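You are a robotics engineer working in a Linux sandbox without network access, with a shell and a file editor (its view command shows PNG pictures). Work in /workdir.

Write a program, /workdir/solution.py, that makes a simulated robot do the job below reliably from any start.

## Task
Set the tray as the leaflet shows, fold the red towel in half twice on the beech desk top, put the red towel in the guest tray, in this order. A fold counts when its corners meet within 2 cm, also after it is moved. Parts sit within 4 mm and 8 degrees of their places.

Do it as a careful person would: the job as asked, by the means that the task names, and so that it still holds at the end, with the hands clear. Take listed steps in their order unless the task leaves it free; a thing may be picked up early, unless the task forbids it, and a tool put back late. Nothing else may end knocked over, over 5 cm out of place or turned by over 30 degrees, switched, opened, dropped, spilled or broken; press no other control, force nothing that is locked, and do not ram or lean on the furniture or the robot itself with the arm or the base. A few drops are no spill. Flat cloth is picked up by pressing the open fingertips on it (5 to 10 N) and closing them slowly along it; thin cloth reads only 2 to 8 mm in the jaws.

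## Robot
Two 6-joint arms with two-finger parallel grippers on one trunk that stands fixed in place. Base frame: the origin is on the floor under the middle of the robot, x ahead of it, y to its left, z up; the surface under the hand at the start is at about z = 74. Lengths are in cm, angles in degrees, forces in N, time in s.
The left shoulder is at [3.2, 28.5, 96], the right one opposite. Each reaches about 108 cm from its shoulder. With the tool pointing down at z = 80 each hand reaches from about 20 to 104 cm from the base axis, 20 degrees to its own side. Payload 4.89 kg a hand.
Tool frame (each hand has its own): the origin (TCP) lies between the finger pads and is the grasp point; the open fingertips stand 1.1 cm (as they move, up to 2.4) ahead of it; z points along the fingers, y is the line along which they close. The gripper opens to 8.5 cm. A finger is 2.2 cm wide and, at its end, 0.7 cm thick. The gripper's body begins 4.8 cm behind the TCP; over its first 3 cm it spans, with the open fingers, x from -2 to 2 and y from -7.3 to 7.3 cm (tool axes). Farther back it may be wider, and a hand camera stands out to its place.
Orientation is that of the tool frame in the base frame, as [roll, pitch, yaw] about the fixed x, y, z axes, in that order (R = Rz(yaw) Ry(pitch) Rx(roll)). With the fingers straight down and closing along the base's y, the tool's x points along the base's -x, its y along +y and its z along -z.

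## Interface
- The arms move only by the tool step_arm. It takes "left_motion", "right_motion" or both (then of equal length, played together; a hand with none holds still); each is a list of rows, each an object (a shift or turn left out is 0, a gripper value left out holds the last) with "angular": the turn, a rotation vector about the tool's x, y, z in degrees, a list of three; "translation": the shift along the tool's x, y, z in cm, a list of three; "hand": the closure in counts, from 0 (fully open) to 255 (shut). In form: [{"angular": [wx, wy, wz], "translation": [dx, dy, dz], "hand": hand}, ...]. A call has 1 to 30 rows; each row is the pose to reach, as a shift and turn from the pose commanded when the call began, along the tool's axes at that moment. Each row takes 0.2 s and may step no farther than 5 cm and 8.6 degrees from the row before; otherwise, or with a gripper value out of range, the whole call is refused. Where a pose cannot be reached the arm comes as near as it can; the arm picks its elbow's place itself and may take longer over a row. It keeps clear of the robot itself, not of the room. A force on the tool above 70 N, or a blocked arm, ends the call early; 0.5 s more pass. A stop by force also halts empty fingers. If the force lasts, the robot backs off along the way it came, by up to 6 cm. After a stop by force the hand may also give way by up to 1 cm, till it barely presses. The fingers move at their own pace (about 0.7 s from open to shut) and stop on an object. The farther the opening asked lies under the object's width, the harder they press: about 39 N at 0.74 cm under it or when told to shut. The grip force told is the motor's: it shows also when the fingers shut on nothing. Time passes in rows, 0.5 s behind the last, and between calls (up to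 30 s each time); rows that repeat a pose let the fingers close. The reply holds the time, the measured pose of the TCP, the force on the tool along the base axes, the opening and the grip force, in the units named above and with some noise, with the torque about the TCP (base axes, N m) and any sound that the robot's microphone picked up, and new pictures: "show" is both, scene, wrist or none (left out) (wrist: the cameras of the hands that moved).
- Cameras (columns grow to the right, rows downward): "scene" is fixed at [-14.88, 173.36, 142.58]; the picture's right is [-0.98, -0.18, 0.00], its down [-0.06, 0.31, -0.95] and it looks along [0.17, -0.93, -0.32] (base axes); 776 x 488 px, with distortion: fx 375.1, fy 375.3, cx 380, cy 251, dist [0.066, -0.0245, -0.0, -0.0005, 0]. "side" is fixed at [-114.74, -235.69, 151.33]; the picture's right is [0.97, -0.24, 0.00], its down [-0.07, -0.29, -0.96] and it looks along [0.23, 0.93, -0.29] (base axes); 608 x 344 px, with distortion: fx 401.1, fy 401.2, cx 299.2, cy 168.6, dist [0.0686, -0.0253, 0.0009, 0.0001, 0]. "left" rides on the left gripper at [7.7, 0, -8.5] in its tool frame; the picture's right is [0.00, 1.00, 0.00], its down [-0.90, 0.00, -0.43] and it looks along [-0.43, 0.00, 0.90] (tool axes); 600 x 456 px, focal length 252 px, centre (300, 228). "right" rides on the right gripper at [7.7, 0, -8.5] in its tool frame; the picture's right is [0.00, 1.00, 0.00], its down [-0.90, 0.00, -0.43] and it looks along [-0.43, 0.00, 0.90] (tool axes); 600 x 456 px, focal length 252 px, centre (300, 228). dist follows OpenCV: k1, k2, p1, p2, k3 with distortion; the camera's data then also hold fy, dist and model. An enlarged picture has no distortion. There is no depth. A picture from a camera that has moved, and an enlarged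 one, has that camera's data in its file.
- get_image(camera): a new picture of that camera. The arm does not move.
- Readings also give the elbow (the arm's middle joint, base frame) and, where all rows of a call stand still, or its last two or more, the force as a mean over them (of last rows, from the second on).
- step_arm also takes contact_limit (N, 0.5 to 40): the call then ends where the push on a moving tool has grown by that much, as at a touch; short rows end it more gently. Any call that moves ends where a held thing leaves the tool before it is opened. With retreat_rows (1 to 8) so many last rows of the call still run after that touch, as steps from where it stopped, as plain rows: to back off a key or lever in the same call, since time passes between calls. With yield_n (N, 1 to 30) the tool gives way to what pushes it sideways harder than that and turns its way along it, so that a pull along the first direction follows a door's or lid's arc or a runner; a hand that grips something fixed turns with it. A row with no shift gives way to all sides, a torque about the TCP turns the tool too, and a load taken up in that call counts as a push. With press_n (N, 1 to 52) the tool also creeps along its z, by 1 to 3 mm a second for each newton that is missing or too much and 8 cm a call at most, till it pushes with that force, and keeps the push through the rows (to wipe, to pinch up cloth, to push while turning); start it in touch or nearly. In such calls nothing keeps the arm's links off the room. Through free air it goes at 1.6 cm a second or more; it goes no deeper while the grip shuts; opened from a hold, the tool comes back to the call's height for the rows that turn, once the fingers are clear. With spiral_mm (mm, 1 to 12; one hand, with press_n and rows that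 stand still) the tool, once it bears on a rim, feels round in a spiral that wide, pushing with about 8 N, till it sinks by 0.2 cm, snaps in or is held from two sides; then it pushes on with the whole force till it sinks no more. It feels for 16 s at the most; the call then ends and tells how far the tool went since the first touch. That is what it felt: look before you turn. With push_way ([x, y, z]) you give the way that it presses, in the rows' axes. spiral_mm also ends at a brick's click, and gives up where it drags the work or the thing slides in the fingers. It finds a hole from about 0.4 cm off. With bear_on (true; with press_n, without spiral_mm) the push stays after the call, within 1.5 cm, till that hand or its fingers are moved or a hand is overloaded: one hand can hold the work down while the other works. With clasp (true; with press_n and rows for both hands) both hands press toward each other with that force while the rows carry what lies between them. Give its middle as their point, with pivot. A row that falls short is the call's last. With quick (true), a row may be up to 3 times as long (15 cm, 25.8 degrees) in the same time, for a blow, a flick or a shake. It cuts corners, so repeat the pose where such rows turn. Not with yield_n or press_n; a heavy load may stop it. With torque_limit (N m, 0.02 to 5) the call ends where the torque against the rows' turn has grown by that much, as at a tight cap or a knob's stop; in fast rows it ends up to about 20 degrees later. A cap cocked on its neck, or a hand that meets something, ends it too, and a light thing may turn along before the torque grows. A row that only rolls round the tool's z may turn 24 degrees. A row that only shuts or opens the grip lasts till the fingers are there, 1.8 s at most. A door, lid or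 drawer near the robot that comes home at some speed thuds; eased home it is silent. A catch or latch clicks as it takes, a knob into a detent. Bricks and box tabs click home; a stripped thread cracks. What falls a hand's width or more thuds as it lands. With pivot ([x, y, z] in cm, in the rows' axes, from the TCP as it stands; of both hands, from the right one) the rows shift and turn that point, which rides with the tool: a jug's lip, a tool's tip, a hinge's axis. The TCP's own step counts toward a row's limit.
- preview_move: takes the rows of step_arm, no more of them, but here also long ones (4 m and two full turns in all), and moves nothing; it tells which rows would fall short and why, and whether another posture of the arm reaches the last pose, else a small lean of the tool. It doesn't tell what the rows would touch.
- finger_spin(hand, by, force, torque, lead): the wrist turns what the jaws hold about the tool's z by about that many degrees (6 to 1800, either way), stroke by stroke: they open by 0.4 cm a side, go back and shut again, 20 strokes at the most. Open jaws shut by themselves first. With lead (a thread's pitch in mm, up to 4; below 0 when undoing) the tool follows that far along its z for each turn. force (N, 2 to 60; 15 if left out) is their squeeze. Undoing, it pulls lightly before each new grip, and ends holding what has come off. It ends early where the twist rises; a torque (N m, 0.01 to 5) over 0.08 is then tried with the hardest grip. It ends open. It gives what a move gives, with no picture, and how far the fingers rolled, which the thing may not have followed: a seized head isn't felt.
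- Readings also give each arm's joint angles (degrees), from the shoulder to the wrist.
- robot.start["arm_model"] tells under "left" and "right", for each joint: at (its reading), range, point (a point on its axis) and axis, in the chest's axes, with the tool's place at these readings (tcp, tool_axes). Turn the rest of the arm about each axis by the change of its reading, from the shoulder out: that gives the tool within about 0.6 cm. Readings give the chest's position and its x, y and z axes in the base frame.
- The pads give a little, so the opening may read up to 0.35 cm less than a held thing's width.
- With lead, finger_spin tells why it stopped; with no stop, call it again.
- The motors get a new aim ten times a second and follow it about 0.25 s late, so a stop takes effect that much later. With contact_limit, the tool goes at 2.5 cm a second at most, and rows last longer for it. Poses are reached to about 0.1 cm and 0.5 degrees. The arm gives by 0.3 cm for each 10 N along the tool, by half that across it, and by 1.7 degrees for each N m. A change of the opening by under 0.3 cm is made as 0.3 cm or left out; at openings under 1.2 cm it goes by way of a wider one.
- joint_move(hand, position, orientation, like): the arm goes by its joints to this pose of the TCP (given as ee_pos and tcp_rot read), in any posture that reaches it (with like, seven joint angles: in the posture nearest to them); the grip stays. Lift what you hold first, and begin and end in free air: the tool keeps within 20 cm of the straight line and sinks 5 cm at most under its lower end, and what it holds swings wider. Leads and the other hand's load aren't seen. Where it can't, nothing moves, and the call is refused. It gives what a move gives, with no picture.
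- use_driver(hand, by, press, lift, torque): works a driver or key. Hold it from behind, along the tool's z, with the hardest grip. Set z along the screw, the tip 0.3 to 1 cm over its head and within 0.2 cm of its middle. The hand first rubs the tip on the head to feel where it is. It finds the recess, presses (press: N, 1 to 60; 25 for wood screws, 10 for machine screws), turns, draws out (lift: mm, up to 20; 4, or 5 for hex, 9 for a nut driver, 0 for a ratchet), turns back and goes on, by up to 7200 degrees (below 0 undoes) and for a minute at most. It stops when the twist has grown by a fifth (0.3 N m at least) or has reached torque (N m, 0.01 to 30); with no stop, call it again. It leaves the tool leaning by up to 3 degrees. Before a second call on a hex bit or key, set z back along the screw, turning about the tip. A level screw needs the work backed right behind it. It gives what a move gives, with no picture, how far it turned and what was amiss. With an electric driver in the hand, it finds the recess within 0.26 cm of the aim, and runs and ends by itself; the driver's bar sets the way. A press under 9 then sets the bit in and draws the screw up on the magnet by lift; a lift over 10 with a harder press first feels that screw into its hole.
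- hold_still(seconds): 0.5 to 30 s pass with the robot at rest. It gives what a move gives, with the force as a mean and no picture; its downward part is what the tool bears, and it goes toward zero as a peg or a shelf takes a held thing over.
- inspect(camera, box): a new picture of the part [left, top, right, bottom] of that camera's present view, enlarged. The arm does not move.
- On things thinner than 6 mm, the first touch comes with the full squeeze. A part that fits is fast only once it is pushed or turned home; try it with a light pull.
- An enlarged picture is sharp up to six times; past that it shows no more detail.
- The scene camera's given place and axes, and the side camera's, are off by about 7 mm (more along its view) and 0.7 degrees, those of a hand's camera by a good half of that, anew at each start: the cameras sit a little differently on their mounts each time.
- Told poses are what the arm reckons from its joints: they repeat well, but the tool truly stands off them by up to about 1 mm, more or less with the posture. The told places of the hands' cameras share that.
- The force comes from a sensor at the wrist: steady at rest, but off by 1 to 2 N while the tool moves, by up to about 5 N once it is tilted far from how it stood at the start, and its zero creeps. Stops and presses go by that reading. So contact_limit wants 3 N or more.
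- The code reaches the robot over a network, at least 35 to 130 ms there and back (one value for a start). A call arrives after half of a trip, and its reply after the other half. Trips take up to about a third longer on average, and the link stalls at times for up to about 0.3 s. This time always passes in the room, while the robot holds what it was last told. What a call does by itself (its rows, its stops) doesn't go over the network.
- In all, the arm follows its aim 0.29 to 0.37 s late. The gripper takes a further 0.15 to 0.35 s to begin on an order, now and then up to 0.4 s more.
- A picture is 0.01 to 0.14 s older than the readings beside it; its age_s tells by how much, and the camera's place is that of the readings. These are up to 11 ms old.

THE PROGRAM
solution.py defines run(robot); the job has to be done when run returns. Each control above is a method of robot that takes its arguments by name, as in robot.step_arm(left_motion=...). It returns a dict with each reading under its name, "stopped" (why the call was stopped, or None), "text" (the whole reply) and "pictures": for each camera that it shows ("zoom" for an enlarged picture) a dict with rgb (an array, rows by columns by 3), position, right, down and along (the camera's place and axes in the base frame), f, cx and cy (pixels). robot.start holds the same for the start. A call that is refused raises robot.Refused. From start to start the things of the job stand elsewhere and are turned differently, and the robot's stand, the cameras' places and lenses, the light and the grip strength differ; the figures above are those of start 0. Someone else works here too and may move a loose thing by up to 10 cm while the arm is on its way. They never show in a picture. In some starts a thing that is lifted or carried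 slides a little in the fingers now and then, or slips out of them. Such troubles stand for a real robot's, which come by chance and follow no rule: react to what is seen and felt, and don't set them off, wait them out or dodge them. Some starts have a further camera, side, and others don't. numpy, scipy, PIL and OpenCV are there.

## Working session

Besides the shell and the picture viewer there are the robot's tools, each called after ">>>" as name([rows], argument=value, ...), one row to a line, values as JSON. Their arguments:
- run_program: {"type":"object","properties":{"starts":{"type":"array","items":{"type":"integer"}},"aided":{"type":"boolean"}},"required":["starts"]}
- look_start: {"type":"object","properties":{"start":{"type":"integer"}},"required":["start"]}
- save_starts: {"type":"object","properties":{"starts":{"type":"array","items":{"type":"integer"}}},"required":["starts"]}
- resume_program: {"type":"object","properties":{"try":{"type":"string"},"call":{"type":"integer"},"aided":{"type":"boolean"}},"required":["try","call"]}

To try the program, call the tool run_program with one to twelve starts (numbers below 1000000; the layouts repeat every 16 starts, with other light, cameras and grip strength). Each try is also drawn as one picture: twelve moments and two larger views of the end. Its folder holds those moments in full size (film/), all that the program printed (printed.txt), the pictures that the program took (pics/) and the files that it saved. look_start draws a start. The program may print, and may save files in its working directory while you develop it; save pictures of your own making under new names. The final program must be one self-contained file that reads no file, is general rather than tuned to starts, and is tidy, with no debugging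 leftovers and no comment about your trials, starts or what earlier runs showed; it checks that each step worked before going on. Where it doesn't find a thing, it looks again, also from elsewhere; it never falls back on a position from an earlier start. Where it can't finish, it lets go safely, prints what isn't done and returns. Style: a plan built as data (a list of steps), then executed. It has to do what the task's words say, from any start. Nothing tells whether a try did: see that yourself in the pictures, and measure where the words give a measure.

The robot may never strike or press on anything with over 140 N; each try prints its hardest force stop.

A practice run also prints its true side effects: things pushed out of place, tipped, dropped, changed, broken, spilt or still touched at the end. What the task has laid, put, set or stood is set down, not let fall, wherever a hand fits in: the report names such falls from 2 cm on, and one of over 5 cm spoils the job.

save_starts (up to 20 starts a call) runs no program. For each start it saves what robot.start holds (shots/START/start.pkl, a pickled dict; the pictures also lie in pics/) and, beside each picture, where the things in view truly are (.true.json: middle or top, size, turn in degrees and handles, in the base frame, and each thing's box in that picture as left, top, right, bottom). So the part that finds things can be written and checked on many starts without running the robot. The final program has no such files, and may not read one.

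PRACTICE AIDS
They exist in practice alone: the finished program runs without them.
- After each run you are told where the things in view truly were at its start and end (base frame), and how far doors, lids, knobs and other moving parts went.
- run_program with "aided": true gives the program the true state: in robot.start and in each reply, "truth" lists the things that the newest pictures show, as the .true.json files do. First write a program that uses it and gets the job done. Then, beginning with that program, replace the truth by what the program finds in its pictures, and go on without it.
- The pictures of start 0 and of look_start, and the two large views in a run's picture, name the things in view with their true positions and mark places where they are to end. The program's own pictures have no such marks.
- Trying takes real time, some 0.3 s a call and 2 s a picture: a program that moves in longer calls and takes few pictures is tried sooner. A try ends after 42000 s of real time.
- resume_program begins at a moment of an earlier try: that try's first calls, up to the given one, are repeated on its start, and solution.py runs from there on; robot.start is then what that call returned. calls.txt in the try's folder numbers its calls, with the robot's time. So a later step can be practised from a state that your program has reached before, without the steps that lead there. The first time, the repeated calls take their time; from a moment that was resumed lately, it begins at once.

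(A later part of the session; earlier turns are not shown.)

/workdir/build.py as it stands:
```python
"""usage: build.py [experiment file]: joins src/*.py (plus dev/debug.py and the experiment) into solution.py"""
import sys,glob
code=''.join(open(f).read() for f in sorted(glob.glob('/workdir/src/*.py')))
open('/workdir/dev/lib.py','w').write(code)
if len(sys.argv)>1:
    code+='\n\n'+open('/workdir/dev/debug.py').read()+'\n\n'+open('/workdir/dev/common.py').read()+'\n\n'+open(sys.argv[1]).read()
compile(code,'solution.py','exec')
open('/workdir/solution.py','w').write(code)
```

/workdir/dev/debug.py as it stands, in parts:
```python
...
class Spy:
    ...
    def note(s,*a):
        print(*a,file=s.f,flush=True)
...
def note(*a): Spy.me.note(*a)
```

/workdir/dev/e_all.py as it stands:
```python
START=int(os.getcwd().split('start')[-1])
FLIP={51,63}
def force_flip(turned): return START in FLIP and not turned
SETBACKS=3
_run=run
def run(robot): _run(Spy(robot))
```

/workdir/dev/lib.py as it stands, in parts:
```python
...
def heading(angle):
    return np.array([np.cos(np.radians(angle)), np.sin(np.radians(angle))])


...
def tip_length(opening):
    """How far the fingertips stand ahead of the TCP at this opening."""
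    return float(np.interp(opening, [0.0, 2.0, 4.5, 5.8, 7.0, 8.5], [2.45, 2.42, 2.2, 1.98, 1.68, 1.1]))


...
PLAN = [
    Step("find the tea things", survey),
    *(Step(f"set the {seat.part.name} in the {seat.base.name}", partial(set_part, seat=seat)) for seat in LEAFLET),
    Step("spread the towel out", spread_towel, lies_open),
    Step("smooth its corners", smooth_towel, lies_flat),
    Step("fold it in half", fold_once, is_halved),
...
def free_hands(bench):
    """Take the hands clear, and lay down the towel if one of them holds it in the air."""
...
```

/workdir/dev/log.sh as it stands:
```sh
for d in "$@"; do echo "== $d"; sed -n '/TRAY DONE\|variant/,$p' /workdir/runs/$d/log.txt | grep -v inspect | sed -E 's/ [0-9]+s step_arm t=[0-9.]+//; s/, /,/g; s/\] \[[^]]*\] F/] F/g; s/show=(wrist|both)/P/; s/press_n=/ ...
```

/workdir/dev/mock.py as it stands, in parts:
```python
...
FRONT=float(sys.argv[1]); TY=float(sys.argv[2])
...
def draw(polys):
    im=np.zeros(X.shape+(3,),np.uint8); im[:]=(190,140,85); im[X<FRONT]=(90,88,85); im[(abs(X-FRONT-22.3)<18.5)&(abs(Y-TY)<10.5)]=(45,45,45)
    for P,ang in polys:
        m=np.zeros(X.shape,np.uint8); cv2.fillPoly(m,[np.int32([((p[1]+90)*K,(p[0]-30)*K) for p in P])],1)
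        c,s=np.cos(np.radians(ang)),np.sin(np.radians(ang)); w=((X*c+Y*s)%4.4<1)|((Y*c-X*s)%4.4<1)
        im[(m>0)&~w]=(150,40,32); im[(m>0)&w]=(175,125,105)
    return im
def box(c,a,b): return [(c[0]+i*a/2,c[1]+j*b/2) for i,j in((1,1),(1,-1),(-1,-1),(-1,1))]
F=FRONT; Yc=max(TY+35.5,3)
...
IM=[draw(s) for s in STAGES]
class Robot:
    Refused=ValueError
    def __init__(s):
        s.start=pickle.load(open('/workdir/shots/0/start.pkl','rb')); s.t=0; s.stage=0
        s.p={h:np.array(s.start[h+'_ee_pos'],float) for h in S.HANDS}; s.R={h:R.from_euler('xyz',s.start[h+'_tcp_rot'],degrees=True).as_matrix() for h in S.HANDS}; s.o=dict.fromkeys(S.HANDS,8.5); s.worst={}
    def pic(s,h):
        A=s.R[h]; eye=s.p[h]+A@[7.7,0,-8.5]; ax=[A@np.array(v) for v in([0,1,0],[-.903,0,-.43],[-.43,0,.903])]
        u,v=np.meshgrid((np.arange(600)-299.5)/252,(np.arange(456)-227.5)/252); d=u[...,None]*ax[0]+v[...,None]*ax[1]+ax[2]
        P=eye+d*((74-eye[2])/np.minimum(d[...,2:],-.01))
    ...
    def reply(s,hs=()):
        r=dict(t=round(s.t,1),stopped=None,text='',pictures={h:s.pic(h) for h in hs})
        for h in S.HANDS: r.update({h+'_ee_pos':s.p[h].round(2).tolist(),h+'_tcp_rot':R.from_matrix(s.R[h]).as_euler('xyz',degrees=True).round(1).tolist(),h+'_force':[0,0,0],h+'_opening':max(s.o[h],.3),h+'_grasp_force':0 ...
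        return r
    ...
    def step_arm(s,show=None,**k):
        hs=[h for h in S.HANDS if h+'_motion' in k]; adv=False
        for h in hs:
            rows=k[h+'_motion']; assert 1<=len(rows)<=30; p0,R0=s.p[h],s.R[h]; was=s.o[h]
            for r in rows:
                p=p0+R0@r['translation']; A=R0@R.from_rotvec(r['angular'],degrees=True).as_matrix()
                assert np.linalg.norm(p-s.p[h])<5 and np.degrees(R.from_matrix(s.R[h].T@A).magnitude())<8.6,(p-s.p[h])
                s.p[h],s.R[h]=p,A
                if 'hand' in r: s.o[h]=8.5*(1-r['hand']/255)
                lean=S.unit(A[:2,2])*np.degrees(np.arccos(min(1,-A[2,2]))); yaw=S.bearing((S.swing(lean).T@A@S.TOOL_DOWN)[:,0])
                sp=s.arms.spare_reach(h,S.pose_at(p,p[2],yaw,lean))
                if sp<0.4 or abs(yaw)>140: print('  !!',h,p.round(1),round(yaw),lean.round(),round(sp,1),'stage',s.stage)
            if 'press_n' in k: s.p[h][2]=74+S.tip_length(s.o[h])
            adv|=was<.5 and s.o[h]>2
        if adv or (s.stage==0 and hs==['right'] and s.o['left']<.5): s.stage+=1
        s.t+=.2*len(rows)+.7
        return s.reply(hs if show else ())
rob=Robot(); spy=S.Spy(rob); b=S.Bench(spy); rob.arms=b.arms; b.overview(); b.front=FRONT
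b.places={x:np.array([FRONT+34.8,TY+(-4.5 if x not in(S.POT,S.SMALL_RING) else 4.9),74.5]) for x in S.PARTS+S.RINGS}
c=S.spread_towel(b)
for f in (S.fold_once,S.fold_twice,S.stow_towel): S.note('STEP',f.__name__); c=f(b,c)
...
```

```bash
cd /workdir && python - <<'E'
s=open('dev/mock.py').read()
a=s.index('def box(c'); b=s.index('class Robot')
s=s[:a]+'''def box(c,a,b,t=0):
    u,v=S.heading(t),S.heading(t+90); return [(tuple(np.array(c)+i*a/2*u+j*b/2*v)) for i,j in((1,1),(1,-1),(-1,-1),(-1,1))],t
F=FRONT; Yc=max(TY+36.5,6); OV=float(sys.argv[4]) if len(sys.argv)>4 else 2.6
u,v=S.heading(12),S.heading(102); c1=np.array([F-OV,Yc+11])+9.45*u-13.65*v
IM={k:draw(s) for k,s in dict(start=[([(F+32,36),(F+14,42),(F+8,18),(F+18,14)],20)],
 trail=[([(F+17,Yc+27),(F+8,Yc+2),(F+16,Yc-16),(F+26,Yc+4)],30)],
 diag=[([(F+8,Yc+23.7),(F+8,Yc-23.7),(F+30.3,Yc-8)],-35),([(F+8,Yc+23.7),(F+8,Yc-23.7),(F+30.3,Yc+8)],35)],
 flat=[box((F+17,Yc),27.3,38.8)], half=[box(c1,18.9,27.3,12)], half2=[box(c1+(OV-2.6)*S.AHEAD,18.9,27.3,12)], quart=[box(c1-7*v,18.9,13.1,12)], jut=[box((F+6.7,c1[1]-6),18.9,13.1,-2)], tray=[box((F+16.7,TY),18.9,13.1)]).items()}
def after(name,stage,before=False):
    f=getattr(S,name)
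    def g(*a,**k):
        st=stage() if callable(stage) else stage
        if before: rob.next=st
        r=f(*a,**k)
        if not before: rob.stage=st
        return r
    setattr(S,name,g)
after('trail','trail'); after('lay_diagonal','diag'); after('lay_flat','flat'); after('fold_once','half',1); after('slide',lambda:'half2' if rob.stage=='half' else 'jut',1)
after('unclamp',lambda:'quart' if rob.stage[:4]=='half' else 'tray')
_see=S.see_towel
def see(*a,**k):
    if rob.next: rob.stage,rob.next=rob.next,None
    return _see(*a,**k)
S.see_towel=see
'''+s[b:]
s=s.replace("s.stage=0\n","s.stage='start'; s.next=None; s.F={}\n")
s=s.replace("h+'_force':[0,0,0]","h+'_force':[0,0,s.F.get(h,0)]").replace("max(s.o[h],.3)","max(s.o[h],.4)")
s=s.replace("            if 'press_n' in k: s.p[h][2]=74+S.tip_length(s.o[h])\n","            s.F[h]=k.get('press_n',0)\n            if 'press_n' in k: s.p[h][2]=74+S.tip_length(s.o[h])\n")
s=s.replace("        if adv or (s.stage==0 and hs==['right'] and s.o['left']<.5): s.stage+=1\n","        d=np.linalg.norm(s.p['left']-s.p['right'])\n        if d<15: print('  close',round(d,1),s.p['left'].round(),s.p['right'].round(),s.stage)\n")
s=s[:s.index("c=S.spread_towel")]+'''for st in S.PLAN[5:]:
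    S.note('STEP',st.name); st.action(b); print(st.name,st.holds(b),round(rob.t))
S.free_hands(b)
'''
open('dev/mock.py','w').write(s)
E
python dev/mock.py 57.3 -45.5 51 1.2; python dev/mock.py 62.3 -30.5 63; grep -v "^#" /tmp/m_start51/log.txt | cut -c1-150
```

```text
spread the towel out True 80
smooth its corners True 205
fold it in half False 232
  !! right [85.3 10.3 75.5] 17 [ 8. -0.] 0.4 stage flat
  !! right [85.3 10.8 75.5] 19 [ 8. -0.] 0.1 stage flat
  !! right [85.3 11.  75.5] 19 [ 8. -0.] -0.1 stage flat
  close 15.0 [69. -6. 78.] [54. -5. 76.] jut
fold it in half again True 285
lay it in the tray True 331
spread the towel out True 80
smooth its corners True 206
fold it in half False 234
  !! right [90.2 10.2 75.5] 17 [20.  0.] 0.0 stage flat
  !! right [90.2 10.7 75.5] 19 [20.  0.] -0.3 stage flat
  !! right [90.2 10.9 75.5] 19 [20.  0.] -0.4 stage flat
  close 15.0 [74. -4. 78.] [59. -5. 76.] jut
  close 15.0 [74. -6. 78.] [59. -5. 76.] jut
fold it in half again True 287
lay it in the tray True 330
STEP spread the towel out
   open? share 0.35 [76.  28.9] [19.4 19.6] 19.4
   touch left [86.4 35. ] changed 0.01
   pinched [0.4]
   touch right [73.3 -6.8] changed 0.00
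   pinched [0.4]
   stretched to 44.0
   open? share 0.63 [74.8  6. ] [22.8 27.2] 37.7
   touch left [66.5 27. ] changed 0.02
   touch right [84.7 -1.5] changed 0.01
   pinched [0.4, 0.4]
   stretched to 38.0
   open? share 1.00 [74.2  5.9] [27.  38.8] 0.0
   open? share 1.00 [74.2  5.9] [27.  38.8] 0.0
STEP smooth its corners
   flat? share 1.00 [27.  38.8] short [0.1 0.1 0.1 0.3]
   open? share 1.00 [74.2  5.9] [27.  38.8] 0.0
   flat? share 1.00 [27.  38.8] short [0.1 0.1 0.3 0.3]
   touch left [62.6 23.4] changed 0.01
   touch right [ 62.8 -11.6] changed 0.00
   pinched [0.4, 0.4]
   stretched to 38.0
   flat? share 1.00 [27.  38.8] short [0.1 0.1 0.1 0.3]
   open? share 1.00 [74.3  5.9] [27.  38.8] -0.0
   flat? share 1.00 [27.  38.8] short [0.1 0.1 0.3 0.3]
   open? share 1.00 [74.2  5.9] [27.  38.8] 0.1
   flat? share 1.00 [27.  38.8] short [0.1 0.1 0.3 0.3]
STEP fold it in half
   touch left [86.1  5.9] changed 0.01
   touch right [62.3  5.9] changed 0.02
   pinched [0.4, 0.4]
   stretched to 27.5
   halved? share 0.990 [74.1  6. ] [26.76 38.5 ] -0.0 [26.75 27.  ] 38.5 [ 0. -0.  0.  0.]
STEP fold it in half again
   overhang -3.47
   slide [85.5  6. ] [0. 5.] 19.4
   touch right [85.5  6. ] changed 0.00
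   overhang 2.72
   clamped 0.4
   touch left [69.9  4.7] changed 0.01
   quartered? share 0.241 [ 73.7 -44.8] [19. 13.] -0.0 19.0 13.0 [0.2 0.2 0.2 0. ]
STEP lay it in the tray
   overhang -6.95
   slide [ 75.3 -40.6] [-9.6 -0. ] -2.0
   touch right [ 75.3 -40.6] changed 0.04
   overhang 3.06
   tray [ 73.75 -44.  ] guess [ 74.  -45.3] score 0.71
   clamped 0.4
   tray [ 74.25 -45.5 ] guess [ 73.8 -44. ] score 0.78
   stowed? [9.75 6.5 ]
   quartered? share 0.234 [ 73.8 -45.5] [18.5 13. ] -0.0 18.5 13.0 [ 0.2  0.2 -0.   0.2]
```

```bash
cd /workdir && sed -i "s/st.action(b);/getattr(S,st.action.__name__)(b);/" dev/mock.py && python dev/mock.py 57.3 -45.5 51 1.2; python dev/mock.py 62.3 -30.5 63; grep -v "^#" /tmp/m_start51/log.txt | cut -c1-150 | sed -n '/fold it in half$/,$p'; sed -n '/fold it in half$/,$p' /tmp/m_start63/log.txt | grep -v inspect | sed -E 's/ [0-9]+s step_arm t=[0-9.]+//; s/, /,/g; s/ F\[[^]]*\]//g' | cut -c1-170
```

```text
spread the towel out True 80
smooth its corners True 205
fold it in half True 232
fold it in half again True 284
lay it in the tray True 326
spread the towel out True 80
smooth its corners True 206
fold it in half True 232
fold it in half again True 276
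lay it in the tray True 317
STEP fold it in half
   touch left [86.1  5.9] changed 0.01
   touch right [62.3  5.9] changed 0.02
   pinched [0.4, 0.4]
   stretched to 27.5
   halved? share 0.494 [68.1  5.6] [18.82 27.22] 11.5 [18.75 18.99] 27.3 [ 0.2 -0.1  0.2  0.1]
STEP fold it in half again
   overhang 1.19
   slide [75.3  7.1] [-0.6  2.8] 4.5
   touch right [75.3  7.1] changed 0.01
   overhang 2.73
   clamped 0.4
   touch left [69.9 18.9] changed 0.00
   quartered? share 0.232 [69.4 -1.3] [18.57 12.98] 11.5 18.53 12.92 [0.1 0.1 0.2 0.2]
STEP lay it in the tray
   overhang -3.75
   slide [69.9  3.1] [-4.7 -0. ] -13.5
   touch right [69.9  3.1] changed 0.01
   overhang 3.06
   tray [ 73.75 -44.  ] guess [ 74.  -45.3] score 0.71
   clamped 0.4
   tray [ 74.  -45.5] guess [ 73.8 -44. ] score 0.78
   stowed? [9.5 6.5]
   quartered? share 0.234 [ 73.8 -45.5] [18.5 13. ] 0.0 18.5 13.0 [0.2 0.2 0.  0.2]
STEP fold it in half
#92 | l15 [90.93,5.88,77.43] [180.0,6.0,-180.0] o5.00 | r15 [67.07,5.89,77.25] [180.0,7.8,180.0] o5.00 show=wrist
   touch left [91.1  5.9] changed 0.01
   touch right [67.3  5.9] changed 0.02
#93 | l4 [90.93,5.88,76.12] [180.0,6.0,-180.0] o5.00 | r4 [67.07,5.89,76.12] [180.0,7.8,180.0] o5.00 press_n=7.0
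#94 | l5 [90.93,5.88,76.45] [180.0,6.0,-180.0] o0.40 | r5 [67.07,5.89,76.45] [180.0,7.8,180.0] o0.40 press_n=7.0
#95 | l3 [90.93,5.88,79.45] [180.0,6.0,-180.0] o0.40 | r3 [67.07,5.89,79.45] [180.0,7.8,180.0] o0.40 show=wrist
   pinched [0.4,0.4]
#96 | l8 [90.56,6.07,96.3] [-175.3,11.0,-179.5] o0.40 | r8 [66.99,5.88,96.33] [180.0,13.3,180.0] o0.40 show=wrist
#97 | l5 [92.56,6.07,96.3] [-175.3,11.0,-179.5] o0.40 | r5 [64.99,5.88,96.33] [180.0,13.3,180.0] o0.40 contact_limit=3.0
   stretched to 27.5
#98 | l19 [54.18,15.56,96.6] [-180.0,-0.0,-78.0] o0.40 | r19 [59.74,-10.64,96.6] [-180.0,0.0,-78.0] o0.40 show=wrist
#99 | l14 [76.68,20.34,77.27] [-180.0,-0.0,-78.0] o0.40 | r14 [82.25,-5.85,77.27] [-180.0,0.0,-78.0] o0.40 show=wrist
#100 | l2 [76.68,20.34,77.27] [-180.0,-0.0,-78.0] o4.00 | r2 [82.25,-5.85,77.27] [-180.0,0.0,-78.0] o4.00 
#101 | l5 [76.68,20.34,86.27] [-180.0,-0.0,-78.0] o4.00 | r5 [82.24,-5.86,86.27] [-180.0,0.0,-78.0] o4.00 
#102 | l15 [61.99,42.0,102.04] [-180.0,0.0,-180.0] o8.50 | r15 [71.25,4.53,112.06] [180.0,0.0,180.0] o8.50 show=wrist
   halved? share 0.494 [71.5  5.5] [18.98 27.23] 11.5 [18.73 19.  ] 27.51 [ 0.2 -0.   0.3  0.1]
STEP fold it in half again
   overhang 2.77
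#104 | r21 [54.53,14.4,75.12] [-105.0,0.0,-78.5] o5.50 
#105 | r4 [60.41,15.59,75.11] [-105.0,0.0,-78.5] o5.50 show=wrist
#106 | r4 [60.06,15.52,76.81] [-105.0,0.0,-78.5] o5.50 show=wrist
#107 | r10 [59.45,15.4,75.08] [-105.0,0.0,-78.5] o1.30 
#108 | r2 [59.45,15.4,75.08] [-105.0,0.0,-78.5] o0.40 show=wrist
   clamped 0.4
#109 | l11 [74.92,18.73,77.18] [178.0,0.0,-168.5] o4.00 show=wrist
   touch left [74.9 18.8] changed 0.01
#110 | l4 [74.92,18.73,76.24] [178.0,0.0,-168.5] o4.00 press_n=7.0
#111 | l7 [75.19,17.41,76.43] [178.0,0.0,-168.5] o1.30 press_n=7.0
#112 | l2 [75.19,17.41,76.45] [178.0,0.0,-168.5] o0.40 press_n=7.0
#113 | l14 [76.98,6.84,85.29] [-180.0,0.0,-168.5] o0.40 | r14 [61.61,3.53,85.39] [179.9,67.5,-168.6] o0.40 show=wrist
#114 | l14 [78.79,-3.81,77.94] [-180.0,0.0,-168.5] o0.40 | r14 [64.0,-8.28,76.42] [120.0,-0.0,101.5] o0.40 show=wrist
#115 | l5 [79.08,-5.28,78.24] [-180.0,0.0,-168.5] o3.00 
#116 | l6 [79.38,-6.75,84.24] [-180.0,0.0,-168.5] o3.00 show=wrist
#117 | l6 [78.78,-0.24,77.75] [-180.0,0.0,-168.5] o3.00 
#118 | l4 [78.78,-0.24,76.33] [-180.0,0.0,-168.5] o3.00 press_n=5.0 bear_on=True show=wrist
#119 | r7 [65.15,-8.04,78.05] [120.0,-0.0,101.5] o4.00 show=wrist
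#120 | r10 [58.82,-9.33,89.05] [120.0,-0.0,101.5] o4.00 show=wrist
#121 | l5 [78.77,-0.24,85.33] [-180.0,0.0,-168.5] o3.00 
#122 | l15 [62.01,42.01,102.2] [-180.0,0.0,180.0] o8.50 | r15 [72.92,-1.38,112.01] [180.0,0.0,180.0] o8.50 show=wrist
   quartered? share 0.234 [73.  -1.3] [18.63 12.93] 11.4 18.61 12.89 [ 0.2 -0.6  0.   0.1]
STEP lay it in the tray
   overhang -2.30
   slide [73.5  3. ] [-3.2 -0. ] -13.4
#124 | r17 [73.48,3.05,76.39] [-180.0,0.0,-78.6] o7.50 show=wrist
   touch right [73.5  3. ] changed 0.01
#125 | r4 [73.48,3.05,75.49] [-180.0,0.0,-78.6] o7.50 press_n=7.0
#126 | r6 [70.25,3.05,75.49] [-180.0,0.0,-92.0] o7.50 press_n=6.0
#127 | l16 [62.01,42.01,102.15] [-180.0,0.0,180.0] o8.50 | r16 [68.77,-1.09,112.32] [180.0,0.0,180.0] o8.50 show=wrist
   overhang 3.06
   tray [ 78.75 -29.5 ] guess [ 79.  -30.3] score 0.80
#129 | r19 [54.58,-3.5,75.32] [-105.0,0.0,-91.7] o5.50 
#130 | r4 [60.57,-3.68,75.26] [-105.0,0.0,-91.7] o5.50 show=wrist
#131 | r4 [60.22,-3.67,76.92] [-105.0,0.0,-91.7] o5.50 show=wrist
#132 | r10 [59.59,-3.65,75.16] [-105.0,0.0,-91.7] o1.30 
#133 | r2 [59.59,-3.65,75.16] [-105.0,0.0,-91.7] o0.40 show=wrist
   clamped 0.4
#134 | r24 [86.25,-24.48,99.04] [-152.4,-24.1,-75.3] o0.40 show=wrist
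#135 | r16 [70.2,-32.57,77.81] [-136.8,-20.1,-81.2] o0.40 show=wrist
#136 | r7 [71.72,-31.91,78.96] [-136.8,-20.1,-81.2] o4.00 show=wrist
#137 | r10 [65.91,-30.75,90.68] [-136.8,-20.2,-81.2] o4.00 show=wrist
#138 | l17 [62.01,42.01,102.11] [-180.0,0.0,180.0] o8.50 | r17 [78.73,-29.5,112.02] [180.0,0.0,-180.0] o8.50 show=wrist
   tray [ 79.25 -30.5 ] guess [ 78.8 -29.5] score 0.78
   stowed? [9.75 6.75]
   quartered? share 0.235 [ 78.8 -30.5] [18.5 13. ] 0.1 18.5 13.0 [ 0.2 -0.   0.   0.2]
#140 | r1 [78.73,-29.5,112.02] [180.0,0.0,-180.0] o8.50 
#141 | r10 [62.0,-42.0,102.0] [180.0,0.0,-180.0] o8.50 
#142 | l1 [62.01,42.01,102.11] [-180.0,0.0,180.0] o8.50 
#143 | l4 [62.0,42.0,102.06] [-180.0,0.0,180.0] o8.50 
```

```bash
cd /workdir && cat > dev/rep.sh <<'E'
for d in /workdir/runs/$1_start*; do echo "== $d $(grep -o ' t=[0-9.]*' $d/log.txt | tail -1)"; sed -n "/${3:-STEP spread}/,\$p" $d/log.txt | grep -vE "^#|      towel|   touch .* changed 0\.[01]" | sed 's/^ *//' | sed -E 's/np.float[0-9]+//g; s/  +/ /g' | cut -c1-${2:-170} | tr '\n' '|' | sed 's/|STEP/\nSTEP/g'; echo; grep STOP $d/log.txt | grep -v contact_limit | cut -c1-330; grep TEXT $d/log.txt | grep -v inspect | sed -E 's/^(#[0-9]+).*TEXT/\1/' | cut -c1-200 | head -8; cat $d/printed.txt | tail -8; done
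E
python build.py dev/e_all.py
```

```text
(no output)
```

>>> run_program(starts=[48,49,50,51,54,63], aided=true)

```text
start 48: the program ran to its end; ended at 584 s after 226 calls; force stops 0; side effects: none; picture: runs/032_start48/film.png
truly, at the start (base frame, cm): clay cup middle [91.3, -10.9, 77.6], turned -79.0 degrees; tea strainer middle [79.3, -21.7, 76.4], turned -9.0 degrees; clay lid middle [60.8, -13.8, 75.5], turned -113.0 degrees; sugar pot middle [68.9, -14.8, 76.8], turned -89.0 degrees; red towel middle [72.8, 24.9, 75.5], its own corners [[66.2, 23.9, 74.1], [69.5, 15.1, 74.1], [86.0, 35.8, 74.1], [71.0, 42.4, 74.1]], 42% lying open; beech desk top top [87.8, -6.0, 74.0], turned -90.0 degrees; guest tray top [74.0, -40.5, 74.5], turned -90.0 degrees; guest tray middle [79.6, -40.5, 75.0], turned -90.0 degrees
truly, at the end (base frame, cm): clay cup middle [92.1, -44.9, 78.1], turned -79.0 degrees; tea strainer middle [92.1, -44.8, 80.1], turned -10.0 degrees; clay lid middle [92.1, -44.7, 83.4], turned -117.0 degrees; sugar pot middle [92.1, -35.4, 77.3], turned -83.0 degrees; red towel middle [77.1, 9.3, 74.5], its own corners [[88.4, -6.9, 74.1], [61.7, -7.5, 74.1], [67.8, 30.5, 74.6], [87.4, 26.6, 74.1]], 82% lying open; beech desk top top [87.8, -6.0, 74.0], turned -90.0 degrees; guest tray top [74.0, -40.5, 74.5], turned -90.0 degrees; guest tray middle [79.6, -40.5, 75.0], turned -90.0 degrees
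once more: the tea strainer is not between the fingers
setback in 'spread the towel out': the fingers do not bear on the towel
setback in 'smooth its corners': the hands were stopped: stopped in row 3 (right hand): the held thing left the tool; the commanded pose is now the measured one
setback in 'smooth its corners': the hands were stopped: stopped in row 3 (right hand): the held thing left the tool; the commanded pose is now the measured one
setback in 'smooth its corners': the hands were stopped: stopped in row 3 (right hand): the held thing left the tool; the commanded pose is now the measured one
not done: smooth its corners; fold it in half; fold it in half again; lay it in the tray

start 49: the program ran to its end; ended at 561 s after 218 calls; force stops 0; side effects: none; picture: runs/032_start49/film.png
truly, at the start (base frame, cm): clay cup middle [71.5, -27.1, 77.6], turned 155.0 degrees; tea strainer middle [82.7, -26.6, 76.4], turned -173.0 degrees; clay lid middle [64.7, -17.9, 75.5], turned 22.0 degrees; sugar pot middle [87.7, -17.8, 76.8], turned -62.0 degrees; red towel middle [80.9, 11.9, 75.8], its own corners [[72.4, 11.2, 75.2], [78.4, 2.6, 74.1], [93.9, 21.8, 74.1], [77.5, 28.7, 74.1]], 42% lying open; beech desk top top [87.8, -11.0, 74.0], turned -90.0 degrees; guest tray top [74.0, -45.5, 74.5], turned -90.0 degrees; guest tray middle [79.6, -45.5, 75.0], turned -90.0 degrees
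truly, at the end (base frame, cm): clay cup middle [92.1, -50.1, 78.1], turned 155.0 degrees; tea strainer middle [92.0, -50.1, 80.1], turned -173.0 degrees; clay lid middle [92.0, -50.2, 83.4], turned 21.0 degrees; sugar pot middle [92.1, -40.5, 77.3], turned -56.0 degrees; red towel middle [66.6, 17.3, 73.9], its own corners [[55.4, -0.8, 70.9], [80.0, -1.9, 74.6], [80.7, 34.0, 74.1], [55.4, 37.5, 71.3]], 83% lying open; beech desk top top [87.8, -11.0, 74.0], turned -90.0 degrees; guest tray top [74.0, -45.5, 74.5], turned -90.0 degrees; guest tray middle [79.6, -45.5, 75.0], turned -90.0 degrees
once more: the clay cup is not where it was
setback in 'smooth its corners': the right hand was stopped: stopped in row 4 (right hand): the held thing left the tool; the commanded pose is now the measured one
setback in 'smooth its corners': the hands were stopped: stopped in row 3 (right hand): the held thing left the tool; the commanded pose is now the measured one
setback in 'smooth its corners': the hands were stopped: stopped in row 3 (right hand): the held thing left the tool; the commanded pose is now the measured one
setback in 'smooth its corners': the hands were stopped: stopped in row 3 (right hand): the held thing left the tool; the commanded pose is now the measured one
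not done: smooth its corners; fold it in half; fold it in half again; lay it in the tray

start 50: the program ran to its end; ended at 749 s after 296 calls; force stops 1, the hardest at 76 N; side effects: none; picture: runs/032_start50/film.png
truly, at the start (base frame, cm): clay cup middle [92.0, -15.7, 77.6], turned 84.0 degrees; tea strainer middle [73.7, -0.6, 76.4], turned 70.0 degrees; clay lid middle [74.0, -18.0, 75.5], turned 50.0 degrees; sugar pot middle [88.1, -7.7, 76.8], turned 123.0 degrees; red towel middle [75.7, 28.5, 75.7], its own corners [[67.7, 24.5, 74.1], [75.7, 18.7, 74.1], [79.2, 41.4, 74.1], [66.3, 33.5, 74.1]], 32% lying open; beech desk top top [87.8, -1.0, 74.0], turned -90.0 degrees; guest tray top [74.0, -35.5, 74.5], turned -90.0 degrees; guest tray middle [79.6, -35.5, 75.0], turned -90.0 degrees
truly, at the end (base frame, cm): clay cup middle [92.2, -40.1, 78.1], turned 94.0 degrees; tea strainer middle [92.1, -40.1, 80.1], turned 70.0 degrees; clay lid middle [92.2, -40.2, 83.4], turned 51.0 degrees; sugar pot middle [92.0, -30.5, 77.3], turned 128.0 degrees; red towel middle [67.6, 15.3, 74.2], its own corners [[82.3, 30.2, 75.2], [56.2, 34.9, 73.7], [55.6, -2.6, 75.9], [81.6, -3.6, 74.1]], 87% lying open; beech desk top top [87.8, -1.0, 74.0], turned -90.0 degrees; guest tray top [74.0, -35.5, 74.5], turned -90.0 degrees; guest tray middle [79.6, -35.5, 75.0], turned -90.0 degrees
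setback in 'smooth its corners': the hands were stopped: stopped in row 3 (right hand): the held thing left the tool; the commanded pose is now the measured one
setback in 'smooth its corners': the hands were stopped: stopped in row 3 (right hand): the held thing left the tool; the commanded pose is now the measured one
setback in 'smooth its corners': the left hand was stopped: stopped in row 11 (left hand): the force on the tool passed its limit at 76 N (the readings are from after the stop); the commanded pose is now the measured one
setback in 'smooth its corners': the hands were stopped: stopped in row 3 (right hand): the held thing left the tool; the commanded pose is now the measured one
not done: smooth its corners; fold it in half; fold it in half again; lay it in the tray

start 51: the program ran to its end; ended at 379 s after 159 calls; force stops 0; side effects: none; picture: runs/032_start51/film.png
truly, at the start (base frame, cm): clay cup middle [82.2, -17.9, 77.6], turned -1.0 degrees; tea strainer middle [72.3, -5.4, 76.4], turned -6.0 degrees; clay lid middle [65.8, -24.4, 75.5], turned 88.0 degrees; sugar pot middle [87.5, -24.9, 76.8], turned 178.0 degrees; red towel middle [78.2, 27.7, 75.8], its own corners [[70.7, 29.1, 74.1], [73.6, 19.3, 74.1], [90.2, 36.5, 74.1], [80.0, 42.7, 74.2]], 33% lying open; beech desk top top [87.8, -6.0, 74.0], turned -90.0 degrees; guest tray top [74.0, -40.5, 74.5], turned -90.0 degrees; guest tray middle [79.6, -40.5, 75.0], turned -90.0 degrees; guest tray leaflet middle [104.3, 5.0, 87.3], turned -82.0 degrees
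truly, at the end (base frame, cm): clay cup middle [92.2, -45.0, 78.1], turned -1.0 degrees; tea strainer middle [92.1, -45.0, 80.1], turned -6.0 degrees; clay lid middle [92.2, -45.0, 83.4], turned 88.0 degrees; sugar pot middle [92.1, -35.5, 77.3], turned -177.0 degrees; red towel middle [68.4, 14.3, 74.0], its own corners [[57.6, -5.6, 74.1], [84.4, -3.4, 74.1], [79.5, 33.9, 74.1], [54.4, 32.5, 70.9]], 92% lying open; beech desk top top [87.8, -6.0, 74.0], turned -90.0 degrees; guest tray top [74.0, -40.5, 74.5], turned -90.0 degrees; guest tray middle [79.6, -40.5, 75.0], turned -90.0 degrees
setback in 'smooth its corners': the hands were stopped: stopped in row 3 (right hand): the held thing left the tool; the commanded pose is now the measured one
setback in 'smooth its corners': the hands were stopped: stopped in row 3 (right hand): the held thing left the tool; the commanded pose is now the measured one
setback in 'smooth its corners': the hands were stopped: stopped in row 3 (right hand): the held thing left the tool; the commanded pose is now the measured one
setback in 'smooth its corners': the hands were stopped: stopped in row 3 (right hand): the held thing left the tool; the commanded pose is now the measured one
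not done: smooth its corners; fold it in half; fold it in half again; lay it in the tray

start 54: the program ran to its end; ended at 352 s after 153 calls; force stops 0; side effects: gt towel on the floor; picture: runs/032_start54/film.png
truly, at the start (base frame, cm): clay cup middle [89.5, -15.3, 77.6], turned 175.0 degrees; tea strainer middle [89.2, -4.9, 76.4], turned 32.0 degrees; clay lid middle [69.2, -18.0, 75.5], turned -125.0 degrees; sugar pot middle [79.1, -23.5, 76.8], turned -153.0 degrees; red towel middle [81.5, 23.8, 75.7], its own corners [[74.1, 16.3, 74.1], [84.9, 15.6, 74.1], [86.3, 40.2, 74.1], [69.9, 29.2, 74.1]], 37% lying open; beech desk top top [92.8, -6.0, 74.0], turned -90.0 degrees; guest tray top [79.0, -40.5, 74.5], turned -90.0 degrees; guest tray middle [84.6, -40.5, 75.0], turned -90.0 degrees
truly, at the end (base frame, cm): clay cup middle [97.1, -45.1, 78.1], turned -155.0 degrees; tea strainer middle [97.0, -45.2, 80.1], turned 32.0 degrees; clay lid middle [97.1, -45.3, 83.4], turned -124.0 degrees; sugar pot middle [97.0, -35.5, 77.3], turned -148.0 degrees; red towel middle [59.4, 23.0, 1.5], its own corners [[61.4, 35.4, 0.1], [59.3, 10.1, 0.8], [53.3, 8.4, 0.1], [56.4, 34.7, 0.5]], 22% lying open; beech desk top top [92.8, -6.0, 74.0], turned -90.0 degrees; guest tray top [79.0, -40.5, 74.5], turned -90.0 degrees; guest tray middle [84.6, -40.5, 75.0], turned -90.0 degrees
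once more: the right hand was stopped: stopped in row 4 (right hand): the held thing left the tool; the commanded pose is now the measured one
setback in 'smooth its corners': the right hand was stopped: stopped in row 4 (right hand): the held thing left the tool; the commanded pose is now the measured one
setback in 'smooth its corners': the towel is not to be seen
setback in 'smooth its corners': the towel is not to be seen
setback in 'smooth its corners': the towel is not to be seen
not done: smooth its corners; fold it in half; fold it in half again; lay it in the tray

start 63: the program ran to its end; ended at 473 s after 193 calls; force stops 0; side effects: none; picture: runs/032_start63/film.png
truly, at the start (base frame, cm): clay cup middle [91.0, -3.0, 77.6], turned -171.0 degrees; tea strainer middle [77.9, -11.0, 76.4], turned -62.0 degrees; clay lid middle [81.6, 0.2, 75.5], turned 166.0 degrees; sugar pot middle [86.2, -14.9, 76.8], turned 110.0 degrees; red towel middle [87.2, 31.9, 75.6], its own corners [[81.0, 31.4, 74.8], [84.6, 22.3, 74.1], [100.3, 44.0, 74.1], [87.1, 48.8, 74.1]], 37% lying open; beech desk top top [92.8, 4.0, 74.0], turned -90.0 degrees; guest tray top [79.0, -30.5, 74.5], turned -90.0 degrees; guest tray middle [84.6, -30.5, 75.0], turned -90.0 degrees
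truly, at the end (base frame, cm): clay cup middle [97.2, -35.1, 78.1], turned -171.0 degrees; tea strainer middle [97.2, -35.1, 80.1], turned -62.0 degrees; clay lid middle [97.3, -35.2, 83.4], turned 166.0 degrees; sugar pot middle [97.0, -25.5, 77.3], turned 115.0 degrees; red towel middle [67.3, 22.4, 75.7], its own corners [[77.0, 11.0, 75.9], [59.5, 27.4, 77.6], [77.3, 29.0, 74.1], [61.7, 30.5, 69.1]], 30% lying open; beech desk top top [92.8, 4.0, 74.0], turned -90.0 degrees; guest tray top [79.0, -30.5, 74.5], turned -90.0 degrees; guest tray middle [84.6, -30.5, 75.0], turned -90.0 degrees
setback in 'smooth its corners': the hands were stopped: stopped in row 3 (right hand): the held thing left the tool; the commanded pose is now the measured one
setback in 'spread the towel out': the towel is not in the left hand
setback in 'smooth its corners': the hands were stopped: stopped in row 3 (right hand): the held thing left the tool; the commanded pose is now the measured one
setback in 'smooth its corners': the hands were stopped: stopped in row 3 (right hand): the held thing left the tool; the commanded pose is now the measured one
not done: smooth its corners; fold it in half; fold it in half again; lay it in the tray
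```

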